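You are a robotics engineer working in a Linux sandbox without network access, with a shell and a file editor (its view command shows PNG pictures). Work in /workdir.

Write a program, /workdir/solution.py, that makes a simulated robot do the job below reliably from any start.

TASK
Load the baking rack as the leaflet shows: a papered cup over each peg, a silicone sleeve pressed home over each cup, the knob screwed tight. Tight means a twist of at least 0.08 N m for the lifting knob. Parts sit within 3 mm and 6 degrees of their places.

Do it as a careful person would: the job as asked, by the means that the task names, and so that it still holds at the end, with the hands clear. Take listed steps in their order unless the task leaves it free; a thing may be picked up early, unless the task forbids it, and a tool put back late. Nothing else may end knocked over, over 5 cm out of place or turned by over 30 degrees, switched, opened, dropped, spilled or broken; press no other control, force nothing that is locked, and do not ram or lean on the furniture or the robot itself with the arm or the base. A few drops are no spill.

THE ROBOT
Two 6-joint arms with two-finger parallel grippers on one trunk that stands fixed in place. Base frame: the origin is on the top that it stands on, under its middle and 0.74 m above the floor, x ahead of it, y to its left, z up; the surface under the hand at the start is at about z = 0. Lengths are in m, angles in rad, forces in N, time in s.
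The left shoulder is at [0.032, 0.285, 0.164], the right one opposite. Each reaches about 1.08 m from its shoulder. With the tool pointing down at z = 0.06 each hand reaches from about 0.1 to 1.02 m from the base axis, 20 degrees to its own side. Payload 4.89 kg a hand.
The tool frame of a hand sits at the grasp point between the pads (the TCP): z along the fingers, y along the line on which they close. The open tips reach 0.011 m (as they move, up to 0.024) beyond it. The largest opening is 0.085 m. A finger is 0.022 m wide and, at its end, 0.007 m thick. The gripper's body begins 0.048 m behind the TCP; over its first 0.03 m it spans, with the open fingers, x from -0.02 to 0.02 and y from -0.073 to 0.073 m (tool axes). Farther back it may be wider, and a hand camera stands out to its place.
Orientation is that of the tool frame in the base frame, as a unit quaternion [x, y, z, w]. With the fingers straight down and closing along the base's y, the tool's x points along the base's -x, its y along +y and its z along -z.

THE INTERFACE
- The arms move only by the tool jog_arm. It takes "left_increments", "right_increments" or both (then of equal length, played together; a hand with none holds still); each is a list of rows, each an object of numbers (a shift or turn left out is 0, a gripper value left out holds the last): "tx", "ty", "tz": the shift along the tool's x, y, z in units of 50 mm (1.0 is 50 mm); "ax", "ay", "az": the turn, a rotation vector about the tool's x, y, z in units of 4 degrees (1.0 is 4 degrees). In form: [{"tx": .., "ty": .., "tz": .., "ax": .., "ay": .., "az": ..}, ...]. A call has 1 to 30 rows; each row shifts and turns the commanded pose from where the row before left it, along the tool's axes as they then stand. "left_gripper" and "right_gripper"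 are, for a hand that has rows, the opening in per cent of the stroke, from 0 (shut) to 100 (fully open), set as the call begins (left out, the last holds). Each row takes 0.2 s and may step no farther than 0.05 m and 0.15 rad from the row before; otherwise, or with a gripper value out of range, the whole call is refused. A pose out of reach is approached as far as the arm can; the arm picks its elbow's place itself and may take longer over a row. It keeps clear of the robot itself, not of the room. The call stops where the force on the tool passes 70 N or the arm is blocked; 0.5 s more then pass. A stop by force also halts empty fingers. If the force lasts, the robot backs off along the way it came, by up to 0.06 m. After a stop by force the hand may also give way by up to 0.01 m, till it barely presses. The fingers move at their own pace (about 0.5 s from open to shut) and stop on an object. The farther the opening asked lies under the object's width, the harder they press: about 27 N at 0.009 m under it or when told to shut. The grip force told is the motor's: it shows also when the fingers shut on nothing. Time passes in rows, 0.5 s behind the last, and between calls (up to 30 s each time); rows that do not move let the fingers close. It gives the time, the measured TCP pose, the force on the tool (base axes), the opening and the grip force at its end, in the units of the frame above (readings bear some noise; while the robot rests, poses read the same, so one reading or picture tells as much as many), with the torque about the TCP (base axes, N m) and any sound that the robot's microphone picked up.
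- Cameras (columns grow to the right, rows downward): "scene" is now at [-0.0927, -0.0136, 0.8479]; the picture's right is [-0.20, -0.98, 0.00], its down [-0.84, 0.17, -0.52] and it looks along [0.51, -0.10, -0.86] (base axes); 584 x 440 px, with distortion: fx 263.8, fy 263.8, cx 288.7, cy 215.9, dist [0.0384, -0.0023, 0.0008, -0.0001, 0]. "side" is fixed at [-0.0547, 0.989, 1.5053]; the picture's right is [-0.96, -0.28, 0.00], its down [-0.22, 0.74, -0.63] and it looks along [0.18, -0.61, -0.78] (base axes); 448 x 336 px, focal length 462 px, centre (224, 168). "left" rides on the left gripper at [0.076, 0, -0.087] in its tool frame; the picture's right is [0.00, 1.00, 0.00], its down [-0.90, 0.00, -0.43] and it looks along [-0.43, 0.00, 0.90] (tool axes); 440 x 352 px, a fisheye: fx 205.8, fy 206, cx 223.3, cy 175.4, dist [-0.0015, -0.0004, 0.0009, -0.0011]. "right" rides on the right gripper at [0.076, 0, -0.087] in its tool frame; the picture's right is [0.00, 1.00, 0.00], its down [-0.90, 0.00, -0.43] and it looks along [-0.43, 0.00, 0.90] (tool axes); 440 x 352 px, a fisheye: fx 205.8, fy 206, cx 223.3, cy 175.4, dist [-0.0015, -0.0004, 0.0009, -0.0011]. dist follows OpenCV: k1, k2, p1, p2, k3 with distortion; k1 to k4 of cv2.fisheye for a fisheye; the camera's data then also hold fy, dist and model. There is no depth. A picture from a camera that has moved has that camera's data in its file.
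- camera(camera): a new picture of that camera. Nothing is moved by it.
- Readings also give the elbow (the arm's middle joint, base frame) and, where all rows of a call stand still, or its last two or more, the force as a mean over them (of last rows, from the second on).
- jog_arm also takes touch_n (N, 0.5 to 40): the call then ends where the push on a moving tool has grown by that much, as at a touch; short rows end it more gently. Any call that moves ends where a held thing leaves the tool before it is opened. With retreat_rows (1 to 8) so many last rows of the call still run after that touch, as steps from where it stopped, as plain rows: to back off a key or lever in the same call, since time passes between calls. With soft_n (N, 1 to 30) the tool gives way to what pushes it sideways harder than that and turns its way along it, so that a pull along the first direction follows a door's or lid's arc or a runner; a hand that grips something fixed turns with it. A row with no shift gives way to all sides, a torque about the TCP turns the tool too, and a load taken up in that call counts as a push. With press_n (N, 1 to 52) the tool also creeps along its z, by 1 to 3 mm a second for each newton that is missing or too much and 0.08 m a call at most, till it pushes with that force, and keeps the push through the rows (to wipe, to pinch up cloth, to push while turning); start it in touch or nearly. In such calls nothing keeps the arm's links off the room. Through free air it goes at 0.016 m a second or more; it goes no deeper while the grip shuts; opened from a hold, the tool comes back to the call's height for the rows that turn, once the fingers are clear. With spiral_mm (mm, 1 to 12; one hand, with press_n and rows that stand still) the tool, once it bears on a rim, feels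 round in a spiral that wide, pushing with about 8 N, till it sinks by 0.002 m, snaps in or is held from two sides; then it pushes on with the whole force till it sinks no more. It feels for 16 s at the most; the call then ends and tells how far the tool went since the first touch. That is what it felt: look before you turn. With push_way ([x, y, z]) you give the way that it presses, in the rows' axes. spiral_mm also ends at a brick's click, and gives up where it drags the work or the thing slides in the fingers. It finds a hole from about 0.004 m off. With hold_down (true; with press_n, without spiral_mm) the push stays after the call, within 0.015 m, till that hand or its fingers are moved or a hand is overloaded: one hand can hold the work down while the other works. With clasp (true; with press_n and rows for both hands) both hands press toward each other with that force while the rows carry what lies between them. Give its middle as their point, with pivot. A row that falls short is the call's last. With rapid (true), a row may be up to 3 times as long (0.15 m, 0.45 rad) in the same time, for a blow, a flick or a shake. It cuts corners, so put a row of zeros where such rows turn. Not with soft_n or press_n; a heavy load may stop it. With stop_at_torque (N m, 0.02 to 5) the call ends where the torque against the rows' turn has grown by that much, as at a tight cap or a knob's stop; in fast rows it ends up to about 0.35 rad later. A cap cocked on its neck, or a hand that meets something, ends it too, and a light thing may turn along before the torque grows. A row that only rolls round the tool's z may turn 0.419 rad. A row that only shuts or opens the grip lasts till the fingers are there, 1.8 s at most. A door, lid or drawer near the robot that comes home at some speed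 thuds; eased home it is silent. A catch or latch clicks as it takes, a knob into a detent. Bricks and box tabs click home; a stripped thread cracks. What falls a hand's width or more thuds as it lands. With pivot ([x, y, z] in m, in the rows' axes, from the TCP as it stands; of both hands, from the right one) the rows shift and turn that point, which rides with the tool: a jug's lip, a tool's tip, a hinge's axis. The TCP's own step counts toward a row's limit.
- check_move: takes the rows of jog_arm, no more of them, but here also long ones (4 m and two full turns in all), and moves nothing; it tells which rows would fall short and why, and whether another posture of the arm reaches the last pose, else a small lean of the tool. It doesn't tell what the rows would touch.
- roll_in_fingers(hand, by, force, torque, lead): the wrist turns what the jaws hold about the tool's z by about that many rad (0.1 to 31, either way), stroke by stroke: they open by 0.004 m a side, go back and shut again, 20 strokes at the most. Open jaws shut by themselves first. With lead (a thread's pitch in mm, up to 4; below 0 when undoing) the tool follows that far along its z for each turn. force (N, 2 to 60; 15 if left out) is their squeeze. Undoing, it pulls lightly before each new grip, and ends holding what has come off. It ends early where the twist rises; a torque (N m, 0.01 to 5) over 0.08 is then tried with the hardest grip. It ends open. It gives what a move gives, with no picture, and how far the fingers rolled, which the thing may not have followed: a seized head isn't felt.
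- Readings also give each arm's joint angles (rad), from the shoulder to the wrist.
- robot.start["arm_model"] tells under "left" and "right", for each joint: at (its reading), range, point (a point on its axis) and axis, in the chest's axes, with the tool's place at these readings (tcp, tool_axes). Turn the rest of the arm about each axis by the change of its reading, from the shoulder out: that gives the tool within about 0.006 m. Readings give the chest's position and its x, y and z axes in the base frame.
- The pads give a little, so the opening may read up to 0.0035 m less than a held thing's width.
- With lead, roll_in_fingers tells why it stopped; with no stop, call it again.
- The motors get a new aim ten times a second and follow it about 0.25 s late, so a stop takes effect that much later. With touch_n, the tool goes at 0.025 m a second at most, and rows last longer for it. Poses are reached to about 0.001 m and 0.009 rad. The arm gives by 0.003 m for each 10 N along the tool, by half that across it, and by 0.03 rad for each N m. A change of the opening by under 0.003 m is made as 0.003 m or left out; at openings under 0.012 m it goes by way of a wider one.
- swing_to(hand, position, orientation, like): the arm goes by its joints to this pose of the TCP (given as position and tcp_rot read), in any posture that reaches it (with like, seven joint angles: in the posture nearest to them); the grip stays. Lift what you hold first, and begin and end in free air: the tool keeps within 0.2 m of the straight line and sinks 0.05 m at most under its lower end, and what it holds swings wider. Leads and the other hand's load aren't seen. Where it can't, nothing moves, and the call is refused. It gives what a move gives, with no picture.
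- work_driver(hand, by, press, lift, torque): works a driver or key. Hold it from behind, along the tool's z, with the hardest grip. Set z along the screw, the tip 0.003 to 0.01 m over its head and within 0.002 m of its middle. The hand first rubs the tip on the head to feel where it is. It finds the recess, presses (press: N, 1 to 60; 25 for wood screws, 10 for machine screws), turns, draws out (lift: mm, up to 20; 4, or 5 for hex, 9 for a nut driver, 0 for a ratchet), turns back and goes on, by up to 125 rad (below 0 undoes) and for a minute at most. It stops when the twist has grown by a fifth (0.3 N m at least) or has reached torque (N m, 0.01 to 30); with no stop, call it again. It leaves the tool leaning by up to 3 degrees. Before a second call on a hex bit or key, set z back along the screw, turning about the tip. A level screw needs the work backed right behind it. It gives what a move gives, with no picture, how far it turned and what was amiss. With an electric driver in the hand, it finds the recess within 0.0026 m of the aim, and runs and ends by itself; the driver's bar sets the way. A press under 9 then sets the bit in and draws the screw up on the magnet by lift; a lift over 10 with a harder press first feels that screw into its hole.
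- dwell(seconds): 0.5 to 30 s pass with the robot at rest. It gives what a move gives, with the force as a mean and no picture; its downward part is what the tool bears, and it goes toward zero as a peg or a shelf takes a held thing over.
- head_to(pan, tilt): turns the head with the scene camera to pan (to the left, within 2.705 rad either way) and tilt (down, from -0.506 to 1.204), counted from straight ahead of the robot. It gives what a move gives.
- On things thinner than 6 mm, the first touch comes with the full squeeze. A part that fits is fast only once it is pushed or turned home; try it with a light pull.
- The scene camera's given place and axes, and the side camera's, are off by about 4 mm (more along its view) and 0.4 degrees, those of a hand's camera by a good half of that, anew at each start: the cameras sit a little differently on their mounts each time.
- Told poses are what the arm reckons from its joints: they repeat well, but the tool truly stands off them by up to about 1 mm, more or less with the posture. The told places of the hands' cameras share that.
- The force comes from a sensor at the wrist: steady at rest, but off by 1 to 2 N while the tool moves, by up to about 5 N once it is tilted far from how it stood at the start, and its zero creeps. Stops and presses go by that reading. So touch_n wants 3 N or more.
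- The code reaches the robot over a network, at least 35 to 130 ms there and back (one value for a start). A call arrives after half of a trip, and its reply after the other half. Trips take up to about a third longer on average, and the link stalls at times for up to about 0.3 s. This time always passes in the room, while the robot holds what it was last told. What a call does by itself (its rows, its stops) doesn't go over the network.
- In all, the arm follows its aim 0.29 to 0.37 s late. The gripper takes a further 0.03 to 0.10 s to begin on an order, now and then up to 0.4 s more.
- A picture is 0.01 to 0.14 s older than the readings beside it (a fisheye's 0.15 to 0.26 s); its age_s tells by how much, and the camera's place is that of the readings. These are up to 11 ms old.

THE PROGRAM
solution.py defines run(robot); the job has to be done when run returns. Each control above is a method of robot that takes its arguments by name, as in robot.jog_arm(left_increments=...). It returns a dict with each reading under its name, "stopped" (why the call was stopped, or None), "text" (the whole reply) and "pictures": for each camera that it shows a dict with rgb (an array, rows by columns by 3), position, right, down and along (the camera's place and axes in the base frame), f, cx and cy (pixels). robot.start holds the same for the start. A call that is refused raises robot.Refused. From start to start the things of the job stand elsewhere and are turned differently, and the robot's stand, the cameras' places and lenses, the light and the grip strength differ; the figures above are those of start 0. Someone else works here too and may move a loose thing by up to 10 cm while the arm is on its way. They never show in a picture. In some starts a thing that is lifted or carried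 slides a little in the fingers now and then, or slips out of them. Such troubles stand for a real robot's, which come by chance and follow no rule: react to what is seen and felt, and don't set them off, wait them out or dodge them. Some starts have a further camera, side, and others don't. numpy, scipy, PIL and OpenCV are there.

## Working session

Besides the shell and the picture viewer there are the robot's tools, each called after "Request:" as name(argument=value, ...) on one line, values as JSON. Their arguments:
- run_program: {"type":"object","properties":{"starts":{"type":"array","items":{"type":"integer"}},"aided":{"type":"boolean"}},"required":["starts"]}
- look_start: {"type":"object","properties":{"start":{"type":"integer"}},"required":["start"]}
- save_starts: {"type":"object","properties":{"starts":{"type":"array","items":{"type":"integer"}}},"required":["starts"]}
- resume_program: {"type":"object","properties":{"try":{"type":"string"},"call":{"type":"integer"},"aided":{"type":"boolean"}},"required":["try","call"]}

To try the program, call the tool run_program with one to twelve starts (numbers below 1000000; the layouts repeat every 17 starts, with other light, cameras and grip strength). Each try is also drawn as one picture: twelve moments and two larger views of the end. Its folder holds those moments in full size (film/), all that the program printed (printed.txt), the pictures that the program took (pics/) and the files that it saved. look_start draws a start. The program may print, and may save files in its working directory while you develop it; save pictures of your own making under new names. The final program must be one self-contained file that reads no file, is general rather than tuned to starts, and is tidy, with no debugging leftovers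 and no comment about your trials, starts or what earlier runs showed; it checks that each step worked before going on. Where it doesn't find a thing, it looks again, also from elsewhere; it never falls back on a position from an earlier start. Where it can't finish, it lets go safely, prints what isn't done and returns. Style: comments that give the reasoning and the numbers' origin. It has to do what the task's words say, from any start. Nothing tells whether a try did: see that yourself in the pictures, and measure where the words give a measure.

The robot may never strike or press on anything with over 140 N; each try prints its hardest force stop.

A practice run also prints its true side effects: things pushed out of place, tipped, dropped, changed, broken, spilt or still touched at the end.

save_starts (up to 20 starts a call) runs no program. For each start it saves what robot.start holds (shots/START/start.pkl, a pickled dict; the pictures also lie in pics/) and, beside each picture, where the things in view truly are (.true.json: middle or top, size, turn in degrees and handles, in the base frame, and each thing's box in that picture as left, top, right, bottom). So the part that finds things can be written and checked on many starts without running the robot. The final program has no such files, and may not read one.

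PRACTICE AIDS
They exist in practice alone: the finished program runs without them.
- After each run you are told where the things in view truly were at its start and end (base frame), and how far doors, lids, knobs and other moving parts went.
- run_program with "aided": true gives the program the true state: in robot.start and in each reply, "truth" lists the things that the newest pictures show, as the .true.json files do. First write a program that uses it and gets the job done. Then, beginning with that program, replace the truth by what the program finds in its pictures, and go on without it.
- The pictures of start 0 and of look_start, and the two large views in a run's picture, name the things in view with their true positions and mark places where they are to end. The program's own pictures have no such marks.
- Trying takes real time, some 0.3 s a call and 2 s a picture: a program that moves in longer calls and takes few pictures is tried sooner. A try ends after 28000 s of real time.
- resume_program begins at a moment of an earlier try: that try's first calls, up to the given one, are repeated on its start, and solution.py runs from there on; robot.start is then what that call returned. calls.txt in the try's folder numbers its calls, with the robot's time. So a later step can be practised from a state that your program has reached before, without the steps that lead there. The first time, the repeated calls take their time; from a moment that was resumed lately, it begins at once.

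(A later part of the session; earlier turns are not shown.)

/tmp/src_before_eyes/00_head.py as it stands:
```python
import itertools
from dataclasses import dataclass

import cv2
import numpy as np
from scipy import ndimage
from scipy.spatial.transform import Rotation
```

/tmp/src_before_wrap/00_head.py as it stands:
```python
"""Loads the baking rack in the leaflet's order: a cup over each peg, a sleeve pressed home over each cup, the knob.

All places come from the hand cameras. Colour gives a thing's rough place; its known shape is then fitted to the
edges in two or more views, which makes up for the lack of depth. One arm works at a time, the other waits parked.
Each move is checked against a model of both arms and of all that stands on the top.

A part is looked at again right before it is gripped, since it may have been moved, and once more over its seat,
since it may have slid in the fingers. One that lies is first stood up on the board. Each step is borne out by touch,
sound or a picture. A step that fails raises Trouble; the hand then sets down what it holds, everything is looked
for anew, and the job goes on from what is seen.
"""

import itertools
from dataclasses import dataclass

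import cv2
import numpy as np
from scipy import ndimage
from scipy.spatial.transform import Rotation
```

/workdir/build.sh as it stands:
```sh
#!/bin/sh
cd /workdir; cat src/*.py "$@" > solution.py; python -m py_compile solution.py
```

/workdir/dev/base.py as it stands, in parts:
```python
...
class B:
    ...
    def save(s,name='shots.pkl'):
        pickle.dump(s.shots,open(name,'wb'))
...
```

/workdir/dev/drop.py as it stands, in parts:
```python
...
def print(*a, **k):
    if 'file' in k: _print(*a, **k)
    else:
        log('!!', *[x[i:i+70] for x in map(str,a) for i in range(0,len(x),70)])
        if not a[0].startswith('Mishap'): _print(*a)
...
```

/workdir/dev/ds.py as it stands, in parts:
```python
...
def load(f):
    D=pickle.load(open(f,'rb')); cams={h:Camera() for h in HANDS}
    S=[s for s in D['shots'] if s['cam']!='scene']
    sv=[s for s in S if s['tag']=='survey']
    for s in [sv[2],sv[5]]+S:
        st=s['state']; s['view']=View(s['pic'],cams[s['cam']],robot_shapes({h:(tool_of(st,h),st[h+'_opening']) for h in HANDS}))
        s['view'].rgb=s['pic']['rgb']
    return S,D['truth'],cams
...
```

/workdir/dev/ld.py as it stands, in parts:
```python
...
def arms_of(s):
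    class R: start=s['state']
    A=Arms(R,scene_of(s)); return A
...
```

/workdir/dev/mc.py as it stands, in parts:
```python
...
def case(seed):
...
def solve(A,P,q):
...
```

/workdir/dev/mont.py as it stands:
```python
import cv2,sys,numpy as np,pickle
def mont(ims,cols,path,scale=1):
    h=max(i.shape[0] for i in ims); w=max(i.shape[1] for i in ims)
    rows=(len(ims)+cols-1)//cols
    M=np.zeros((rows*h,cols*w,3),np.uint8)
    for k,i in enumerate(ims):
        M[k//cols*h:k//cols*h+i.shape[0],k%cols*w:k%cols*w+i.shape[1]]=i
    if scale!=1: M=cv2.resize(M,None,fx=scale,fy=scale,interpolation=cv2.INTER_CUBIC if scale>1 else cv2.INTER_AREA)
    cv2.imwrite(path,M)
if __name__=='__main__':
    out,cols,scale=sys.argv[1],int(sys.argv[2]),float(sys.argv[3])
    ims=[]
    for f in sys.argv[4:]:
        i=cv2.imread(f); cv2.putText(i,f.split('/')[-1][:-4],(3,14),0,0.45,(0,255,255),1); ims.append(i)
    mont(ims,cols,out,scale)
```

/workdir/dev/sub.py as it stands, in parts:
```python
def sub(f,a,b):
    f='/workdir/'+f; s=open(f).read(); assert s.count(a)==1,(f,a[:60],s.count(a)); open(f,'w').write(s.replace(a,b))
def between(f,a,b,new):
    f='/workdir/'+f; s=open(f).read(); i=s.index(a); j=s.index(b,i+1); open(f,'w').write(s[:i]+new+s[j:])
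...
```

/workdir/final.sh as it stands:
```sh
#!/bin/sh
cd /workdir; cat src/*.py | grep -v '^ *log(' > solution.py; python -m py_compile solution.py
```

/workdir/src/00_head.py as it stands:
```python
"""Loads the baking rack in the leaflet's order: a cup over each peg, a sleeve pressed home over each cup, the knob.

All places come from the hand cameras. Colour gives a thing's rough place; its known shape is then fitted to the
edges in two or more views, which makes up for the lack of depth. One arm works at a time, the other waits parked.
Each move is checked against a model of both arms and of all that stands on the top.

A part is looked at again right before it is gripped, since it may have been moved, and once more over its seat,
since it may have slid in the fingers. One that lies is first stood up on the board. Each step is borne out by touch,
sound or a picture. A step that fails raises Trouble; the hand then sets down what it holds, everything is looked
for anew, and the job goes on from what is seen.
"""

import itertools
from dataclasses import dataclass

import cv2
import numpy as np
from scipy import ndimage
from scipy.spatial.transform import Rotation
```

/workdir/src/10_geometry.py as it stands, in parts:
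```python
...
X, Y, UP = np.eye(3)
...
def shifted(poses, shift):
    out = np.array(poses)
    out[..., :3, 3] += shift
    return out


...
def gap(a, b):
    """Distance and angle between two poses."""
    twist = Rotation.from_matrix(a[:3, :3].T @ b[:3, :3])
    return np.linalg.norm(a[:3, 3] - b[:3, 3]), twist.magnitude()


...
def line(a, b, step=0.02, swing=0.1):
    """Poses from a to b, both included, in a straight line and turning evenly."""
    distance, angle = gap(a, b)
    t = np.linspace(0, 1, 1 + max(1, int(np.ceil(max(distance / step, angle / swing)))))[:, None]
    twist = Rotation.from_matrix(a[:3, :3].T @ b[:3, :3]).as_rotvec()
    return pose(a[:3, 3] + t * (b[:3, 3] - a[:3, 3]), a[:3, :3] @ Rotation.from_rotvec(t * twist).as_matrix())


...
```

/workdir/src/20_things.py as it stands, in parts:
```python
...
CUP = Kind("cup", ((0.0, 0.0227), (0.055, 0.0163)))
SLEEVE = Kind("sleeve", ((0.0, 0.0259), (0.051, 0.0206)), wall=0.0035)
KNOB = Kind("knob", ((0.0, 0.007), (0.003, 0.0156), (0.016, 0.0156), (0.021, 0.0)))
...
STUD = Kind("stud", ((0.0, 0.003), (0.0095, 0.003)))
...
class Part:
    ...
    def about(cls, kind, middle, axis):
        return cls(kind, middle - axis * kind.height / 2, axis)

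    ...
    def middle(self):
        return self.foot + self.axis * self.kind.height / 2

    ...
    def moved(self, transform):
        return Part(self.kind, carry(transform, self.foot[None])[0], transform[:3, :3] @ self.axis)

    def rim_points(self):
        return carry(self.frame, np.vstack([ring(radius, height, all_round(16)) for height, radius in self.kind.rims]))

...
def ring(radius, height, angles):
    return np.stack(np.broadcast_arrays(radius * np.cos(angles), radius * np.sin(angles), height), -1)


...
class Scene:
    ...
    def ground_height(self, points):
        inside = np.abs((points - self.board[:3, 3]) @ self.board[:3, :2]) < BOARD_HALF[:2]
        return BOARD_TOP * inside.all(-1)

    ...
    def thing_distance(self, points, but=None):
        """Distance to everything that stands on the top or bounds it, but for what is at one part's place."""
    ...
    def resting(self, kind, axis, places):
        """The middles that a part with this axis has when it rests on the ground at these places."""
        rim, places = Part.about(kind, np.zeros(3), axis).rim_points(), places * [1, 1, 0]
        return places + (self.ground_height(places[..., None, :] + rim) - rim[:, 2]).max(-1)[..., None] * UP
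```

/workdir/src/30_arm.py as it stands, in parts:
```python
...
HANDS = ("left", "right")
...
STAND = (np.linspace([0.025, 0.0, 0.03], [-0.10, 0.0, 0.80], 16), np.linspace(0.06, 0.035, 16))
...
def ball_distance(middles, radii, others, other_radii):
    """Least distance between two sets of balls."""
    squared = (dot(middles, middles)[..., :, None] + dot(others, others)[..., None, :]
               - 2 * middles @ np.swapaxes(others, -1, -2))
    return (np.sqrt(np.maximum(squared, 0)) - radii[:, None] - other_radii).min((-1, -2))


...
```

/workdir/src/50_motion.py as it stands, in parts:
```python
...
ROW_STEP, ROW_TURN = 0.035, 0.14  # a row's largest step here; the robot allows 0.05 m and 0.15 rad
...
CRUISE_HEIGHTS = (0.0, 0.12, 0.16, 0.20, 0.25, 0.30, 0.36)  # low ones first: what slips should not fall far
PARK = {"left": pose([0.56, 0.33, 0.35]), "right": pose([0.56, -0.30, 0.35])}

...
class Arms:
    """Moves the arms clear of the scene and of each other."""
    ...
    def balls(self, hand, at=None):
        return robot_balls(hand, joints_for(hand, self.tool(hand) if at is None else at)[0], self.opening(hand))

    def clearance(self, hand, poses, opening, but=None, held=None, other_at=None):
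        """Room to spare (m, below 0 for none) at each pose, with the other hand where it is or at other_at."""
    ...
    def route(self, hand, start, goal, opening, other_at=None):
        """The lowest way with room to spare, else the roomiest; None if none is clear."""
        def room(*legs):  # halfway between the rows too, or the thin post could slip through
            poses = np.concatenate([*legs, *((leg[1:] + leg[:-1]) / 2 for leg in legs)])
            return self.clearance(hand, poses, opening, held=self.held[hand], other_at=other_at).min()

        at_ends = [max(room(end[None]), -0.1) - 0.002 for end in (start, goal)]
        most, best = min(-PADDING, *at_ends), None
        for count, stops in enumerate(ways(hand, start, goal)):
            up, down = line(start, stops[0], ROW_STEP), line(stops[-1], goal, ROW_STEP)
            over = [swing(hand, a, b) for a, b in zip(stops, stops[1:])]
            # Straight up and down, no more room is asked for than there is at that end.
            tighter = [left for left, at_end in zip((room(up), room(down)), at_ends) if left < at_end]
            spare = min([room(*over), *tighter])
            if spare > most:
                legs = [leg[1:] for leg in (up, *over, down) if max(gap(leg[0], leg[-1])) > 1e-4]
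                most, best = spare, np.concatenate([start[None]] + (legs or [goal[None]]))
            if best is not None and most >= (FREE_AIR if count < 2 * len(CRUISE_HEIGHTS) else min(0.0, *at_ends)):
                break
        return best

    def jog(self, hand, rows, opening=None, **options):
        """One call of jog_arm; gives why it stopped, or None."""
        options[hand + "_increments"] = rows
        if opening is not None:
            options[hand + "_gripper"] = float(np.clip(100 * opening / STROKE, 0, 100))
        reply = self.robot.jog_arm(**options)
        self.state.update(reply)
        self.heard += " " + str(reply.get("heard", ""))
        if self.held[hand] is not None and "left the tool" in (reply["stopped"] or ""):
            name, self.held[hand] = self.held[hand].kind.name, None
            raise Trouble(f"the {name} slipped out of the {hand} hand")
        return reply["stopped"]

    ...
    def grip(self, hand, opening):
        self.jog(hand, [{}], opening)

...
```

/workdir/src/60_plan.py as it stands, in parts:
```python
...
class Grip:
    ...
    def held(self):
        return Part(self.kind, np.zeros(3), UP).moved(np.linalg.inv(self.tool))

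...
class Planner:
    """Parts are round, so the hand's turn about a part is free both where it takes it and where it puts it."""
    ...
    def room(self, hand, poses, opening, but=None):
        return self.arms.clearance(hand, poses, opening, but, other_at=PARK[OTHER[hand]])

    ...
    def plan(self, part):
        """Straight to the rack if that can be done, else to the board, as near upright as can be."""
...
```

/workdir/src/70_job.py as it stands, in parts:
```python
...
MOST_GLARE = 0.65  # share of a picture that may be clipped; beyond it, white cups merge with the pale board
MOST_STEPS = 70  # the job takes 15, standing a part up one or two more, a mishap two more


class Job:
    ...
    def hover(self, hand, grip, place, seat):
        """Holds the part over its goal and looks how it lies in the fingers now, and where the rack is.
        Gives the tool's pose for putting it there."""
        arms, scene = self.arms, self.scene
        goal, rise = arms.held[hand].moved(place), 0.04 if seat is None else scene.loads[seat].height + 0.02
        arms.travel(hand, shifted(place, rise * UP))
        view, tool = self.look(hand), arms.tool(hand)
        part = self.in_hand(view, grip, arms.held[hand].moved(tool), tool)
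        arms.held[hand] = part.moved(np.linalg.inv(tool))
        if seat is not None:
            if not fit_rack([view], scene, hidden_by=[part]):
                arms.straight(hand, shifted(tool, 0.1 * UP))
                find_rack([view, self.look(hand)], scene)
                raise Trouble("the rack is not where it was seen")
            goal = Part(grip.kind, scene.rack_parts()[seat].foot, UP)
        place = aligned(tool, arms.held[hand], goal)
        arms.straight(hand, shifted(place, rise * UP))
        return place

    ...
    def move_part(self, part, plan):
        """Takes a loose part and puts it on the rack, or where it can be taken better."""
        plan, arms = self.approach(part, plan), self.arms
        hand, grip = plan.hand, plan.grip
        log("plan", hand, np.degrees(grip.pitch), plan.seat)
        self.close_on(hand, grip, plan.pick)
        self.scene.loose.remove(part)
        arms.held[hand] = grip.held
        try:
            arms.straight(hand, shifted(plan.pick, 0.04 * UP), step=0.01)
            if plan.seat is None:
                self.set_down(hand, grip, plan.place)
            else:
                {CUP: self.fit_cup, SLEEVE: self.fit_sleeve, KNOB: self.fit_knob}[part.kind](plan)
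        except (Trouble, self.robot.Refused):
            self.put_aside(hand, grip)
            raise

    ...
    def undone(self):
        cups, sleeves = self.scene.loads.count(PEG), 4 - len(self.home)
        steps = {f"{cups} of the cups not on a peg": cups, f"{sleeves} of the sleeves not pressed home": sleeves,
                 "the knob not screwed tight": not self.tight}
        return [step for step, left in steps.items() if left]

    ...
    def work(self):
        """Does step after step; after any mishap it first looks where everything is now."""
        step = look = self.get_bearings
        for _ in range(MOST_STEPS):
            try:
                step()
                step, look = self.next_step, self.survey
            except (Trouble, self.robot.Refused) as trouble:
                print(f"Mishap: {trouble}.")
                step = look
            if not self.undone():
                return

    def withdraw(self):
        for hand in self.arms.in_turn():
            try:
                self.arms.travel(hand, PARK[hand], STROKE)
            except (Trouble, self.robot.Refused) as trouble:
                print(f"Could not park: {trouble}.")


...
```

```bash
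cd /workdir && ./final.sh; cat dev/mc2.py dev/ld.py dev/drop.py dev/sub.py; ls src
```

```text
exec(open('/workdir/dev/mc.py').read().split("if __name__")[0])
import multiprocessing as mp, collections
def case2(seed):
    c=case(seed)
    if not c: return None
    name,_,A,P,q=c; sc=A.scene; sc.loose.remove(q); rng=np.random.default_rng(seed+9999); kind=q.kind
    if rng.random()<.25 and kind is not KNOB and MORE_KNOBS:
        kind=KNOB; sc.loose=[]; sc.loads=[SLEEVE]*4+[STUD]
    mode=rng.choice(['up','side','inv'],p=[.15,.75,.1]); yaw=rng.uniform(0,2*np.pi)
    axis={'up':UP,'side':ring(np.sin(ON_SIDE[kind]),np.cos(ON_SIDE[kind]),yaw),'inv':-UP}[mode]
    y=rng.uniform(-.2,.2); bare=Scene(); bare.board,bare.leaflet=sc.board,sc.leaflet
    for x in np.arange(0,-.06,-.001):
        q=Part.about(kind,sc.resting(kind,axis,carry(sc.leaflet,np.array([[x,y,0]]))[0]),axis)
        pts=q.rim_points(); loc=carry(np.linalg.inv(sc.leaflet@SHEET),pts)
        if loc[:,0].max()<-.0005: break
    g=sc.ground_height(pts)
    if g.min()!=g.max() or any(o.distance(pts).min()<.003 for o in sc.loose+sc.rack_parts()): return None
    sc.loose.append(q); m=q.middle.copy(); r,h=solve(A,P,q)
    return seed,kind.name,str(mode),int(np.degrees(np.arcsin(axis@sc.leaflet[:3,0]))),r,h,m[:2].round(2)
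MORE_KNOBS=True
if __name__=='__main__':
    R=[r for r in mp.Pool(2).map(case2,range(int(sys.argv[1]),int(sys.argv[2])),1) if r]
    print(sorted(collections.Counter((r[1],r[2],r[4]) for r in R).items()))
    for k in ('cup','sleeve','knob'): print(k,'fail yaws',sorted((r[3],r[4][:9]) if r[4]!='NOPLAN' else (r[3],) for r in R if r[1]==k and r[2]=='side' and r[4]!='ok'))
    pickle.dump(R,open('/tmp/mc2.pkl','wb'))
exec(open('/workdir/dev/ds.py').read()); exec(open('src/50_motion.py').read()+open('src/60_plan.py').read())
KINDS={k.name:k for k in (CUP,SLEEVE,KNOB,PEG,STUD)}
def shots(run):
    S=pickle.load(open(glob.glob(f'/workdir/runs/{run}/shots.pkl' if '_' in run else f'/workdir/runs/{run}*/shots.pkl')[0],'rb')); return S
def view_of(s,mount=None):
    c=Camera(); c.mount=s['mount'] if mount is None else mount; c.board_hue=s['hue']; st=s['state']
    v=View(s['pic'],c,robot_shapes({h:(tool_of(st,h),st[h+'_opening']) for h in HANDS})); v.rgb=s['pic']['rgb']; return v
def scene_of(s):
    sc=Scene(); sc.board,sc.leaflet,sc.rack=s['board'],s['leaflet'],s['rack']; sc.loads=[KINDS[k] for k in s['on_peg']+[s['on_post']]]
    sc.loose=[Part(KINDS[k],f,a) for k,f,a in s['loose']]; return sc
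def arms_of(s):
    class R: start=s['state']
    A=Arms(R,scene_of(s)); return A
def held_of(s): return Part(KINDS[s['held'][0]],*s['held'][1:]).moved(tool_of(s['state'],s['cam']))
def truth_near(s,p):
    c=[t for t in s['truth'] or [] if t['name'].endswith(p.kind.name)]
    return min(c,key=lambda t:np.linalg.norm(t['centre']-p.middle)) if c else None


# ---- development only: lets carried parts fall on purpose, to practise the recovery
import zlib
_hover, _next = Job.hover, Job.next_step
def _hover2(self, hand, grip, place, seat):
    arms, scene = self.arms, self.scene
    D = self.__dict__.setdefault('_d', dict(rng=np.random.default_rng(zlib.crc32(np.array(self.robot.start['left_position']).tobytes()) + SEED), n={CUP: 0, SLEEVE: 0, KNOB: 0}))
    rng, kind = D['rng'], grip.kind
    if seat is not None and D['n'][kind] < DROPS[kind] and rng.random() < (1 if kind is KNOB else 0.6):
        D['n'][kind] += 1
        goal = shifted(place, (scene.loads[seat].height + 0.02) * UP)
        mode = 'path'
        if rng.random() < 0.35:
            for _ in range(60):
                at = carry(scene.leaflet, np.array([[-rng.uniform(.03, .06), rng.uniform(-.2, .2), rng.uniform(.06, .09)]]))[0]
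                g = pose(at, turn(Y, -rng.uniform(.2, .8)) @ turn(UP, rng.normal(0, .5)) @ DOWN)
                if arms.clearance(hand, g[None], grip.opening, held=arms.held[hand], other_at=PARK[OTHER[hand]])[0] > 0.004:
                    goal, mode = g, 'leaflet'; break
        path = arms.route(hand, arms.tool(hand), goal, grip.opening)
        if path is not None:
            k = len(path) if mode == 'leaflet' else rng.integers(2, len(path) + 1)
            while kind is KNOB and k > 2 and (np.linalg.norm(path[k - 1, :2, 3] - scene.rack[:2, 3]) < .085 or path[k - 1, 2, 3] > .2): k -= 1
            arms.follow(hand, path[:k]); arms.held[hand] = None
            arms.jog(hand, [{"tx": float(rng.normal(0, .05))}], grip.opening if kind is not SLEEVE else 0.03)
            arms.straight(hand, shifted(arms.tool(hand), 0.03 * UP)); arms.rest(1.0)
            if kind is SLEEVE: arms.rest(0.5)
            log('DROP', kind.name, mode, k, len(path), arms.tool(hand)[:3, 3])
            raise Trouble('dropped')
    return _hover(self, hand, grip, place, seat)
def _next2(self):
    key = (tuple(self.undone()), sum(self.__dict__.get('_d', {'n': {}})['n'].values()))
    self._same = self._same + 1 if getattr(self, '_key', None) == key else 0
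    self._key = key
    if self._same > 6: log('STUCK'); raise SystemError('stuck')
    return _next(self)
Job.hover, Job.next_step = _hover2, _next2
MOST_STEPS = 120
SEED, DROPS = 0, {CUP: 2, SLEEVE: 2, KNOB: 3}
_run2 = run
def print(*a, **k):
    if 'file' in k: _print(*a, **k)
    else:
        log('!!', *[x[i:i+70] for x in map(str,a) for i in range(0,len(x),70)])
        if not a[0].startswith('Mishap'): _print(*a)
def run(robot):
    try: _run2(robot)
    except SystemError: print('stuck')
def sub(f,a,b):
    f='/workdir/'+f; s=open(f).read(); assert s.count(a)==1,(f,a[:60],s.count(a)); open(f,'w').write(s.replace(a,b))
def between(f,a,b,new):
    f='/workdir/'+f; s=open(f).read(); i=s.index(a); j=s.index(b,i+1); open(f,'w').write(s[:i]+new+s[j:])
J,P,M,V,T,F,L='src/70_job.py','src/60_plan.py','src/50_motion.py','src/40_vision.py','src/20_things.py','src/45_parts.py','dev/log.py'
00_head.py
10_geometry.py
20_things.py
30_arm.py
40_vision.py
45_parts.py
50_motion.py
60_plan.py
70_job.py
```

```bash
cd /workdir && python - <<'E'
from PIL import Image
import glob
fs=sorted((f for f in glob.glob('runs/032_start1012/pics/*.png') if '/000_' not in f),key=lambda f:int(f.split('/')[-1].split('_')[0]))
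fs=[f for f in fs if 330<int(f.split('/')[-1].split('_')[0])<405 and 'right' in f]
print([f.split('/')[-1] for f in fs])
W=Image.new('RGB',(440*4,352*3))
for k,f in enumerate(fs[:12]): W.paste(Image.open(f),(440*(k%4),352*(k//4)))
W.save('dev/m1012.png')
E
```

```text
['333_right.png', '340_right.png', '349_right.png', '358_right.png', '361_right.png', '365_right.png', '373_right.png', '376_right.png', '400_right.png', '404_right.png']
```

View /workdir/dev/m1012.png

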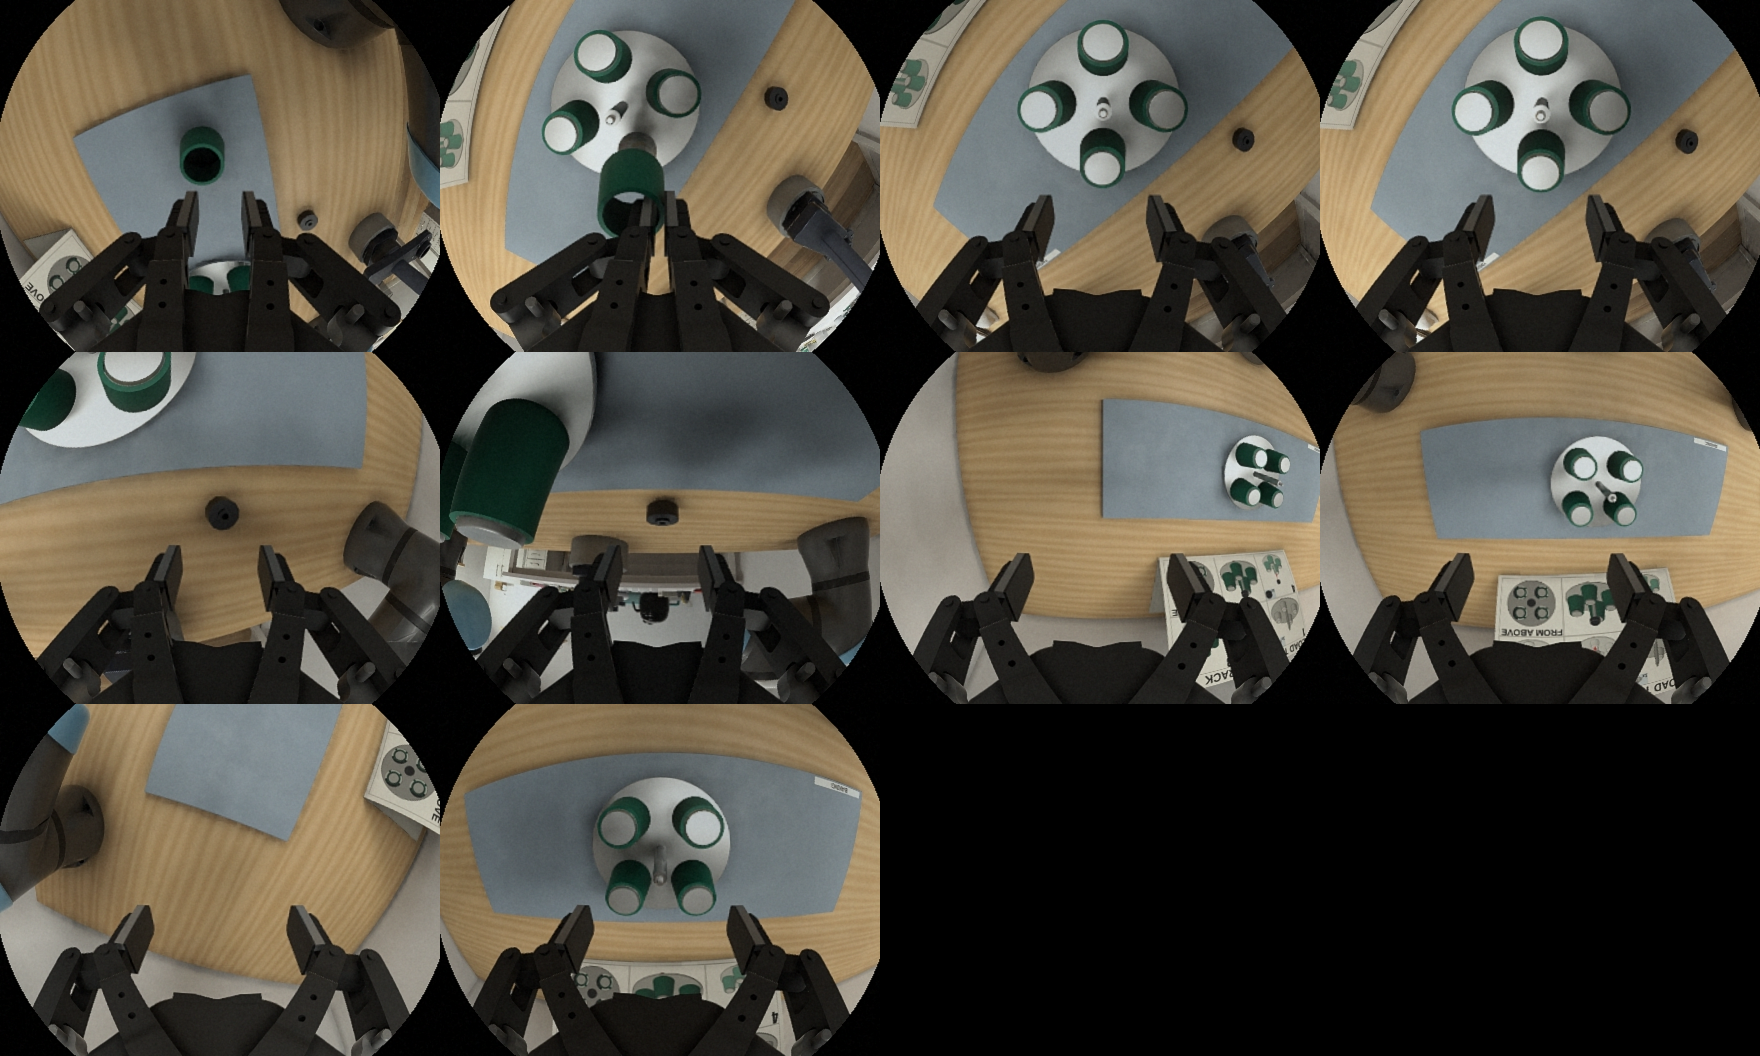

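```bash
cd /workdir && cat dev/mc.py; cat dev/ds.py | head -40
```

```text
exec(open('/workdir/dev/ld.py').read())
import os
if not os.path.exists('v/scenes.pkl'):
    out=[]
    for d in sorted(glob.glob('runs/01[024]_*')):
        S=shots(os.path.basename(d)); s=dict(S[10]); s.pop('pic'); out.append((os.path.basename(d),s))
    pickle.dump(out,open('v/scenes.pkl','wb'))
SC=pickle.load(open('v/scenes.pkl','rb'))
def case(seed):
    rng=np.random.default_rng(seed); name,s=SC[rng.integers(len(SC))]; s=dict(s,state=dict(s['state']))
    for h in HANDS: s['state'].update({h+'_position':PARK[h][:3,3],h+'_tcp_rot':[0,1,0,0],h+'_opening':.085})
    A=arms_of(s); sc=A.scene; P=Planner(A,sc); p=sc.loose[rng.integers(len(sc.loose))]; kind=p.kind
    order=[CUP,SLEEVE,KNOB]; i=order.index(kind)
    same=[q for q in sc.loose if q.kind is kind and q is not p]; n=rng.integers(len(same)+1)
    sc.loose=[q for q in sc.loose if order.index(q.kind)>i]+same[:n]
    loads=[[PEG,CUP,SLEEVE][i]]*(n+1)+[[CUP,SLEEVE,SLEEVE][i]]*(3-n); sc.loads=[loads[k] for k in rng.permutation(4)]+[STUD]
    mode=rng.choice(['moved','side','inverted'],p=[.55,.35,.1])
    for _ in range(200):
        a=rng.uniform(0,7); r=rng.uniform(.03,.1) if mode=='moved' else rng.uniform(0,.09)
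        axis={'moved':p.axis if p.tilt>1.4 else UP,'side':ring(np.sin(ON_SIDE[kind]),np.cos(ON_SIDE[kind]),rng.uniform(0,7)),'inverted':-UP}[mode]
        q=Part.about(kind,sc.resting(kind,axis,p.middle+ring(r,0.,a)),axis); pts=q.rim_points(); g=sc.ground_height(pts)
        rb=min(ball_distance(pts,np.zeros(len(pts)),*b) for b in (A.balls('left'),A.balls('right'),STAND))
        if g.min()==g.max() and sc.thing_distance(pts).min()>.004 and rb>.01: break
    else: return None
    sc.loose.append(q); return name,mode,A,P,q
def setpose(A,h,t,o): A.state.update({h+'_position':t[:3,3],h+'_tcp_rot':Rotation.from_matrix(t[:3,:3]).as_quat(),h+'_opening':o})
def solve(A,P,q):
    sc=A.scene; hist=[]
    for step in range(6):
        pl=P.plan(q)
        if pl is None: return 'NOPLAN',hist
        h=pl.hand; hist.append(f"{h[0]}{np.degrees(pl.grip.pitch):.0f}"); before=backed(pl.pick,STAND_OFF); o=pl.grip.opening
        vp=P.viewpoint(h,q.middle,o,[before])
        for t in ([vp] if vp is not None else [])+[before]:
            if A.route(h,A.tool(h),t,max(o,A.opening(h))) is None: return 'NOROUTE-in',hist
            setpose(A,h,t,o)
        sc.loose.remove(q); A.held[h]=pl.grip.held; setpose(A,h,shifted(pl.pick,.04*UP),pl.grip.width)
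        rise=.04 if pl.seat is None else sc.loads[pl.seat].height+.02
        if A.route(h,A.tool(h),shifted(pl.place,rise*UP),pl.grip.width) is None: return 'NOROUTE-carry',hist
        A.held[h]=None; q=pl.grip.held.moved(pl.place); setpose(A,h,backed(pl.place,STAND_OFF),o)
        if q.tilt<1e-3: q.axis=UP
        if pl.seat is None: sc.loose.append(q)
        else: sc.loads[pl.seat]=q.kind
        if A.route(h,A.tool(h),PARK[h],.085) is None: return 'NOROUTE-out',hist
        setpose(A,h,PARK[h],.085)
        if pl.seat is not None: return 'ok',hist
    return 'LOOP',hist
if __name__=='__main__':
  import collections; C=collections.Counter()
  for seed in range(int(sys.argv[1]),int(sys.argv[2])):
    c=case(seed)
    if not c: continue
    name,mode,A,P,q=c; m=q.middle.copy(); ax=q.axis.copy(); r,hist=solve(A,P,q); C[str(mode),r]+=1
    if r!='ok': print(seed,name[4:],mode,q.kind.name,m[:2].round(3),ax.round(1),r,hist,'rack %.3f'%np.linalg.norm(m[:2]-A.scene.rack[:2,3]),flush=True)
  print(dict(C))
import sys,pickle,glob,time
sys.path.insert(0,'/workdir/dev')
from mont import mont
exec(''.join(open(f).read() for f in sorted(glob.glob('/workdir/src/[0-4]*.py'))))
def log(*a): pass
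np.set_printoptions(precision=4, suppress=True, linewidth=170)
def tool_of(st,h): return pose(st[h+'_position'],Rotation.from_quat(st[h+'_tcp_rot']).as_matrix())
def load(f):
    D=pickle.load(open(f,'rb')); cams={h:Camera() for h in HANDS}
    S=[s for s in D['shots'] if s['cam']!='scene']
    sv=[s for s in S if s['tag']=='survey']
    for s in [sv[2],sv[5]]+S:
        st=s['state']; s['view']=View(s['pic'],cams[s['cam']],robot_shapes({h:(tool_of(st,h),st[h+'_opening']) for h in HANDS}))
        s['view'].rgb=s['pic']['rgb']
    return S,D['truth'],cams
def xyz(F): return None if F is None else np.r_[F[:2,3],np.degrees(np.arctan2(F[1,0],F[0,0]))]
def draw(view,pts,s=4,pad=10,box=None):
    u=view.project(pts)
    lo,hi=(np.clip(u.min(0).astype(int)-pad,0,[430,340]),np.clip(u.max(0).astype(int)+pad,10,440)) if box is None else box
    im=cv2.resize(view.rgb[lo[1]:hi[1],lo[0]:hi[0],::-1],None,fx=s,fy=s,interpolation=cv2.INTER_CUBIC)
    for q in (u-lo+.5)*s-.5: cv2.circle(im,(int(round(q[0])),int(round(q[1]))),1,(0,0,255),-1)
    return im
FILES=sorted(glob.glob('/workdir/runs/00[89]_*/shots.pkl'))
```

```bash
cd /workdir && cat > dev/mc3.py <<'E'
exec(open('/workdir/dev/mc.py').read().split("if __name__")[0])
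import multiprocessing as mp, collections
def world(bx,by):
    name,s=next((n,s) for n,s in SC if np.abs(s['board'][:2,3]-[bx,by]).max()<.01); s=dict(s,state=dict(s['state']))
    for h in HANDS: s['state'].update({h+'_position':PARK[h][:3,3],h+'_tcp_rot':[0,1,0,0],h+'_opening':.085})
    A=arms_of(s); sc=A.scene; sc.loose=[]; sc.loads=[SLEEVE]*4+[STUD]
    sc.RIGHT=by-.6436+.002; sc.FAR=bx+.43
    return A,sc,Planner(A,sc)
def one(a):
    bx,by,x,y,yaw=a; A,sc,P=world(bx,by)
    axis=ring(1.,0.,yaw); q=Part.about(KNOB,sc.resting(KNOB,axis,np.array([x,y,0.])),axis); pts=q.rim_points()
    rb=min(ball_distance(pts,np.zeros(len(pts)),*b) for b in (A.balls('left'),A.balls('right'),STAND))
    if sc.thing_distance(pts).min()<-.004 or rb<0 or np.ptp(sc.ground_height(pts))>0: return ' '
    pl=P.plan(q) if not sc.loose.append(q) else None
    return '#' if pl is None else pl.hand[0]
if __name__=='__main__':
    bx,by=float(sys.argv[1]),float(sys.argv[2]); rng=np.random.default_rng(0)
    xs=np.arange(.70,-.13,-.06); ys=np.r_[np.arange(.9,by-.6,-.06),by-.628]
    jobs=[(bx,by,x,y,0. if y==ys[-1] else rng.uniform(0,6.3)) for x in xs for y in ys]
    R=np.array(mp.Pool(2).map(one,jobs,4)).reshape(len(xs),-1)
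    print('y from',ys[0],'to',ys[-1])
    for x,r in zip(xs,R): print('%5.2f'%x,' '.join(r))
E
time python dev/mc3.py .31 0; python - <<'E'
import pickle,numpy as np,collections
SC=pickle.load(open('/workdir/v/scenes.pkl','rb'))
print(collections.Counter(tuple(s['board'][:2,3].round(2)) for n,s in SC))
E
```

```text
y from 0.9 to -0.628
 0.70 l l l l l l l l l l l l l # # # # # # # # r r r r #
 0.64 l l l l l l l l l l l l l # # # # # # # r r r r r r
 0.58 l l l l l l l l l l l l l # # # # # # # r r r r r r
 0.52 l l l l l l l l l l l l l l l r r r # r r r r r r r
 0.46 l l l l l l l l l l l l l l l l r r r r r r r r r r
 0.40 l l l l l l l l l l l l l l l r r r r r r r r r r r
 0.34 l l l l l r l l l l l l l l   #   r r r r r r r r r
 0.28 l l l l l l l l r l l l l l   #   r r r r r r r r #
 0.22 l l l l l l l l l l l l l l l l r r r r r r r r r #
 0.16 l l l l l l l l # l l l l l l l r r r r r r # # l #
 0.10 l l l l l l l       l l l l l # r r r r r       # #
 0.04 l l l l l l l       l l l l       r r r r       # #
-0.02 l l l l l l l # # # l l l l l   # r r r r #   # # #
-0.08 l l l l l l l l l l l l l l l r r r r r r r # # # #
Counter({(np.float64(0.31), np.float64(-0.0)): 9, (np.float64(0.31), np.float64(0.05)): 2, (np.float64(0.26), np.float64(0.1)): 2, (np.float64(0.31), np.float64(0.1)): 2, (np.float64(0.26), np.float64(0.0)): 1, (np.float64(0.26), np.float64(-0.05)): 1})
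real	0m41.766s
user	1m16.494s
sys	0m1.647s
```

```bash
cd /workdir && cp -r src dev/src_v2 && grep -n '0\.04\b' src/60_plan.py src/70_job.py | cut -c1-170 && python - <<'E'
exec(open('dev/sub.py').read())
sub(M,'''PARK = {"left"''','''# A knob that slips may land on its rim and roll like a wheel, the farther the higher it fell.
# So it is lifted just clear of the board's edge, and carried with no more than this much room.
LIFT, SKIM = {CUP: 0.04, SLEEVE: 0.04, KNOB: 0.02}, 0.008
PARK = {"left"''')
sub(M,'''                break
        return best
''','''                break
        if best is not None and self.held[hand] is not None and self.held[hand].kind is KNOB:
            low = self.lowered(hand, best, opening)
            return low if room(low) > min(SKIM / 2, most, *at_ends) else best
        return best

    def lowered(self, hand, path, opening):
        """The path brought down, between its ends, as far as there is room."""
        heights, sinks = path[:, 2, 3], np.arange(0.0, 0.2, 0.004)
        tried = np.concatenate([shifted(path, -sink * UP) for sink in sinks])
        clear = self.clearance(hand, tried, opening, held=self.held[hand]).reshape(len(sinks), -1) > SKIM
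        lowest = heights - (sinks[:, None] * clear.cumprod(0)).max(0)
        lowest = np.minimum(ndimage.maximum_filter1d(lowest, 3), heights)  # a row early, as the arm cuts corners
        stops = [path[0], *shifted(path, (lowest - heights)[:, None] * UP)[1:-1], path[-1]]
        legs = [line(a, b, 0.045, 0.145)[1:] for a, b in zip(stops, stops[1:]) if max(gap(a, b)) > 0.004]
        return np.concatenate([path[:1], *legs, path[-1:]])
''')
sub(J,'''0.04 if seat is None else scene.loads[seat].height + 0.02''','''LIFT[grip.kind] if seat is None else scene.loads[seat].height + 0.02''')
sub(J,'''shifted(plan.pick, 0.04 * UP), step=0.01)''','''shifted(plan.pick, LIFT[part.kind] * UP), step=0.01)''')
E
sed -n '/def hover/,/return place/p' src/70_job.py
```

```text
src/60_plan.py:113:        return self.ranked(hand, poses, stages + [(poses, grip.width), (shifted(poses, 0.04 * UP), grip.width)], part)
src/60_plan.py:144:            if room[k] > 0.04 and all(np.linalg.norm(spots[k] - spot) > 0.05 for spot in chosen):
src/60_plan.py:160:                for cost, place in self.places(hand, grip, goal, 0.04)[:None if 0 < tilt < np.pi else 1]:
src/70_job.py:147:            if plan.hand == hand and distance < 0.04 and angle < 0.6:
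src/70_job.py:178:        goal, rise = arms.held[hand].moved(place), 0.04 if seat is None else scene.loads[seat].height + 0.02
src/70_job.py:238:            arms.straight(hand, shifted(plan.pick, 0.04 * UP), step=0.01)
    def hover(self, hand, grip, place, seat):
        """Holds the part over its goal and looks how it lies in the fingers now, and where the rack is.
        Gives the tool's pose for putting it there."""
        arms, scene = self.arms, self.scene
        goal, rise = arms.held[hand].moved(place), LIFT[grip.kind] if seat is None else scene.loads[seat].height + 0.02
        arms.travel(hand, shifted(place, rise * UP))
        view, tool = self.look(hand), arms.tool(hand)
        part = self.in_hand(view, grip, arms.held[hand].moved(tool), tool)
        arms.held[hand] = part.moved(np.linalg.inv(tool))
        if seat is not None:
            if not fit_rack([view], scene, hidden_by=[part]):
                arms.straight(hand, shifted(tool, 0.1 * UP))
                find_rack([view, self.look(hand)], scene)
                raise Trouble("the rack is not where it was seen")
            goal = Part(grip.kind, scene.rack_parts()[seat].foot, UP)
        place = aligned(tool, arms.held[hand], goal)
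        arms.straight(hand, shifted(place, rise * UP))
        return place
```

```bash
cd /workdir && python - <<'E'
exec(open('dev/sub.py').read())
between(M,'''    def lowered(''','''    def jog(''','''    def lowered(self, hand, path, opening):
        """The path brought down, between its ends, as far as there is room."""
        heights = path[:, 2, 3]
        levels = np.minimum(np.arange(heights.max(), 0.0, -0.004)[:, None], heights)
        tried = np.concatenate([shifted(path, (level - heights)[:, None] * UP) for level in levels])
        clear = self.clearance(hand, tried, opening, held=self.held[hand]).reshape(levels.shape) > SKIM
        lowest = np.where(clear.cumprod(0), levels, heights).min(0)
        lowest = np.minimum(ndimage.maximum_filter1d(lowest, 3), heights)  # a row early, as the arm cuts corners
        low = [path[0]]
        for stop in (*shifted(path, (lowest - heights)[:, None] * UP)[1:-1], path[-1]):
            if max(gap(low[-1], stop)) > 1e-4:
                low.extend(line(low[-1], stop, 1.05 * ROW_STEP, 1.05 * ROW_TURN)[1:])
        return np.array(low) if len(low) > 1 else path

''')
sub(J,'''        goal, rise = arms.held[hand].moved(place), LIFT[grip.kind] if seat is None else scene.loads[seat].height + 0.02
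''','''        goal = arms.held[hand].moved(place)
        rise = LIFT[grip.kind] if seat is None else scene.loads[seat].height + 0.02
''')
between(J,'''        step = look = self.get_bearings''','''    def withdraw''','''        step = look = self.get_bearings
        mishaps = Counter()
        for _ in range(MOST_STEPS):
            try:
                step()
                step, look = self.next_step, self.survey
            except (Trouble, self.robot.Refused) as trouble:
                print(f"Mishap: {trouble}.")
                mishaps[str(trouble), *self.undone()] += 1
                step = look
            if not self.undone() or MOST_REPEATS in mishaps.values():
                return

''')
sub(J,'''MOST_STEPS = 70  # the job takes 15, standing a part up one or two more, a mishap two more
''','''MOST_STEPS = 70  # the job takes 15, standing a part up one or two more, a mishap two more
MOST_REPEATS = 7  # of one mishap with the job no further on; by then it is no chance
''')
sub('src/00_head.py','import itertools\n','import itertools\nfrom collections import Counter\n')
E
sed -i 's/mishaps\[str(trouble), \*self.undone()\] += 1/mishaps[(str(trouble), *self.undone())] += 1/' src/70_job.py
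cat > dev/mc4.py <<'E'
exec(open('/workdir/dev/mc.py').read().split("if __name__")[0])
import time
_route=Arms.route; OUT=[]
def route(s,h,a,b,o,other_at=None):
    t=time.time(); p=_route(s,h,a,b,o,other_at)
    if p is not None and s.held[h] is not None:
        parts=[s.held[h].moved(x) for x in p]; z=np.array([(q.rim_points()[:,2]-s.scene.ground_height(q.rim_points())).min() for q in parts])
        g=np.array([gap(x,y) for x,y in zip(p,p[1:])])
        print('  ',len(p),'%.2fs'%(time.time()-t),'step',g.max(0).round(3),'z',(z*1000).round().astype(int).tolist())
    return p
Arms.route=route
import re
exec(re.search(r'def solve.*?LOOP.,hist',open('dev/mc.py').read(),re.S).group(0).replace('.04*UP','LIFT[q.kind]*UP').replace('rise=.04','rise=LIFT[q.kind]'))
n=0
for seed in range(int(sys.argv[1]),int(sys.argv[2])):
    c=case(seed)
    if not c or c[4].kind is not KNOB: continue
    name,mode,A,P,q=c; print(seed,mode,q.middle.round(2)); print('  ',solve(A,P,q))
E
python dev/mc4.py 0 90
```

```text
32 moved [ 0.27 -0.13  0.02]
   12 0.19s step [0.035 0.039] z [20, 24, 24, 24, 24, 42, 60, 74, 88, 104, 120, 120]
   ('ok', ['r0'])
42 side [ 0.24 -0.09  0.03]
   22 0.10s step [0.011 0.134] z [20, 9, 9, 9, 12, 12, 12, 11, 11, 11, 11, 12, 16, 17, 17, 18, 20, 21, 22, 22, 23, 20]
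   10 0.17s step [0.033 0.   ] z [20, 24, 38, 52, 68, 84, 84, 100, 115, 120]
   ('ok', ['r45', 'r0'])
47 moved [ 0.22 -0.12  0.02]
   11 0.09s step [0.037 0.048] z [20, 22, 22, 26, 54, 82, 98, 110, 122, 122, 120]
   ('ok', ['l0'])
57 moved [ 0.09 -0.14  0.01]
   8 0.05s step [0.031 0.001] z [20, 23, 23, 23, 35, 24, 24, 20]
   10 0.18s step [0.033 0.   ] z [20, 24, 38, 52, 68, 84, 84, 100, 115, 120]
   ('ok', ['r30', 'r0'])
65 moved [ 0.48 -0.16  0.01]
   14 0.09s step [0.035 0.075] z [20, 21, 29, 25, 42, 62, 72, 82, 90, 98, 110, 122, 122, 120]
   ('ok', ['r0'])
69 side [ 0.16 -0.36  0.02]
   13 0.19s step [0.034 0.108] z [20, 54, 88, 88, 65, 43, 15, 10, 9, 10, 10, 10, 20]
   18 0.30s step [0.031 0.134] z [20, 45, 43, 29, 27, 26, 14, 13, 14, 14, 15, 16, 18, 20, 22, 24, 23, 20]
   10 0.17s step [0.034 0.055] z [20, 24, 28, 46, 64, 80, 96, 106, 115, 120]
   ('ok', ['r135', 'r45', 'r0'])
78 side [ 0.11 -0.18  0.02]
   ('NOROUTE-in', ['r45'])
```

```bash
cd /workdir && ./build.sh dev/log.py
```

```text
(no output)
```

Request:
run_program(starts=[502,504,508,512], aided=true)

```text
start 502: the program ran to its end; ended at 696 s after 392 calls; force stops 0; side effects: none; picture: runs/039_start502/film.png
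truly, at the start (base frame, m): papered shot cup middle [0.155, 0.198, 0.019], turned -100.0 degrees; papered shot cup middle [0.454, 0.203, 0.028], turned 79.0 degrees; papered shot cup middle [0.334, 0.317, 0.039], turned -22.0 degrees; papered shot cup middle [0.37, 0.145, 0.039], turned 127.0 degrees; silicone sleeve middle [0.382, -0.165, 0.037], turned 85.0 degrees; silicone sleeve middle [0.344, -0.309, 0.037], turned -37.0 degrees; silicone sleeve middle [0.257, -0.349, 0.032], turned -29.0 degrees; silicone sleeve middle [0.458, -0.179, 0.026], turned 178.0 degrees; lifting knob middle [0.15, -0.109, 0.011], turned -106.0 degrees; baking rack leaflet middle [0.617, 0.01, 0.133], turned -89.0 degrees; baking rack middle [0.31, 0.0, 0.061], turned -90.0 degrees; baking work board middle [0.31, 0.0, 0.006], turned -90.0 degrees
truly, at the end (base frame, m): papered shot cup middle [0.273, -0.039, 0.048], turned -142.0 degrees; papered shot cup middle [0.272, 0.037, 0.048], turned 34.0 degrees; papered shot cup middle [0.347, -0.04, 0.048], turned -66.0 degrees; papered shot cup middle [0.349, 0.037, 0.048], turned 54.0 degrees; silicone sleeve middle [0.347, -0.04, 0.046], turned 26.0 degrees; silicone sleeve middle [0.349, 0.037, 0.046], turned 8.0 degrees; silicone sleeve middle [0.272, 0.037, 0.046], turned 50.0 degrees; silicone sleeve middle [0.273, -0.039, 0.046], turned -63.0 degrees; lifting knob middle [0.31, -0.001, 0.112], turned -20.0 degrees; baking rack leaflet middle [0.617, 0.01, 0.133], turned -89.0 degrees
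The rack is loaded.

start 504: the program ran to its end; ended at 715 s after 398 calls; force stops 0; side effects: none; picture: runs/039_start504/film.png
truly, at the start (base frame, m): papered shot cup middle [0.405, 0.105, 0.019], turned -86.0 degrees; papered shot cup middle [0.146, 0.186, 0.039], turned 36.0 degrees; papered shot cup middle [0.352, 0.263, 0.039], turned -161.0 degrees; papered shot cup middle [0.271, 0.272, 0.039], turned -175.0 degrees; silicone sleeve middle [0.408, -0.282, 0.026], turned -84.0 degrees; silicone sleeve middle [0.31, -0.198, 0.037], turned 62.0 degrees; silicone sleeve middle [0.27, -0.288, 0.037], turned 100.0 degrees; silicone sleeve middle [0.173, -0.325, 0.037], turned 46.0 degrees; lifting knob middle [0.152, -0.205, 0.022], turned -63.0 degrees; baking rack leaflet middle [0.527, -0.025, 0.133], turned -91.0 degrees; baking rack middle [0.26, -0.05, 0.061], turned -90.0 degrees
truly, at the end (base frame, m): papered shot cup middle [0.221, -0.087, 0.048], turned -33.0 degrees; papered shot cup middle [0.221, -0.011, 0.048], turned 22.0 degrees; papered shot cup middle [0.297, -0.087, 0.048], turned 63.0 degrees; papered shot cup middle [0.297, -0.011, 0.048], turned 77.0 degrees; silicone sleeve middle [0.297, -0.011, 0.046], turned -157.0 degrees; silicone sleeve middle [0.297, -0.087, 0.046], turned 169.0 degrees; silicone sleeve middle [0.221, -0.011, 0.046], turned 133.0 degrees; silicone sleeve middle [0.221, -0.087, 0.046], turned 83.0 degrees; lifting knob middle [0.259, -0.049, 0.112], turned 110.0 degrees; baking rack leaflet middle [0.527, -0.025, 0.133], turned -91.0 degrees
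The rack is loaded.

start 508: the program ran to its end; ended at 858 s after 480 calls; force stops 0; side effects: none; picture: runs/039_start508/film.png
truly, at the start (base frame, m): papered shot cup middle [0.283, 0.311, 0.039], turned 1.0 degrees; papered shot cup middle [0.46, 0.077, 0.028], turned 66.0 degrees; papered shot cup middle [0.148, 0.234, 0.019], turned 59.0 degrees; papered shot cup middle [0.334, 0.139, 0.039], turned 118.0 degrees; silicone sleeve middle [0.406, -0.277, 0.037], turned -75.0 degrees; silicone sleeve middle [0.306, -0.398, 0.026], turned -178.0 degrees; silicone sleeve middle [0.172, -0.168, 0.031], turned 55.0 degrees; silicone sleeve middle [0.313, -0.181, 0.037], turned 11.0 degrees; lifting knob middle [0.44, -0.174, 0.013], turned 57.0 degrees; baking rack leaflet middle [0.604, 0.029, 0.133], turned -90.0 degrees; baking rack middle [0.31, 0.0, 0.061], turned -90.0 degrees; baking work board middle [0.31, 0.0, 0.006], turned -90.0 degrees
truly, at the end (base frame, m): papered shot cup middle [0.272, -0.035, 0.048], turned -42.0 degrees; papered shot cup middle [0.348, 0.04, 0.048], turned 125.0 degrees; papered shot cup middle [0.348, -0.036, 0.048], turned 140.0 degrees; papered shot cup middle [0.272, 0.04, 0.048], turned 102.0 degrees; silicone sleeve middle [0.348, -0.036, 0.046], turned -133.0 degrees; silicone sleeve middle [0.272, 0.04, 0.046], turned -64.0 degrees; silicone sleeve middle [0.348, 0.04, 0.046], turned -151.0 degrees; silicone sleeve middle [0.272, -0.035, 0.046], turned 38.0 degrees; lifting knob middle [0.31, 0.001, 0.112], turned -103.0 degrees; baking rack leaflet middle [0.604, 0.029, 0.133], turned -90.0 degrees
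Mishap: the left hand ended 47 mm from its goal.
Mishap: the cup slipped out of the left hand.
Mishap: the sleeve slipped out of the right hand.
The rack is loaded.

start 512: the program ran to its end; ended at 612 s after 335 calls; force stops 0; side effects: none; picture: runs/039_start512/film.png
truly, at the start (base frame, m): papered shot cup middle [0.47, 0.253, 0.032], turned 82.0 degrees; papered shot cup middle [0.347, 0.318, 0.039], turned -68.0 degrees; papered shot cup middle [0.31, 0.142, 0.039], turned -156.0 degrees; papered shot cup middle [0.247, 0.259, 0.039], turned -139.0 degrees; silicone sleeve middle [0.411, -0.129, 0.037], turned 169.0 degrees; silicone sleeve middle [0.419, -0.24, 0.037], turned 70.0 degrees; silicone sleeve middle [0.233, -0.316, 0.037], turned -57.0 degrees; silicone sleeve middle [0.207, -0.21, 0.037], turned -118.0 degrees; lifting knob middle [0.324, -0.342, 0.014], turned 43.0 degrees; baking rack leaflet middle [0.597, 0.057, 0.133], turned -86.0 degrees; baking rack middle [0.31, 0.0, 0.061], turned -90.0 degrees
truly, at the end (base frame, m): papered shot cup middle [0.272, -0.038, 0.048], turned 169.0 degrees; papered shot cup middle [0.349, -0.038, 0.048], turned -113.0 degrees; papered shot cup middle [0.348, 0.037, 0.048], turned 128.0 degrees; papered shot cup middle [0.272, 0.037, 0.048], turned 100.0 degrees; silicone sleeve middle [0.349, -0.038, 0.046], turned -90.0 degrees; silicone sleeve middle [0.348, 0.037, 0.046], turned 105.0 degrees; silicone sleeve middle [0.272, 0.037, 0.046], turned 114.0 degrees; silicone sleeve middle [0.272, -0.038, 0.046], turned -133.0 degrees; lifting knob middle [0.31, -0.001, 0.112], turned -158.0 degrees; baking rack leaflet middle [0.597, 0.057, 0.133], turned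 -86.0 degrees
The rack is loaded.
```

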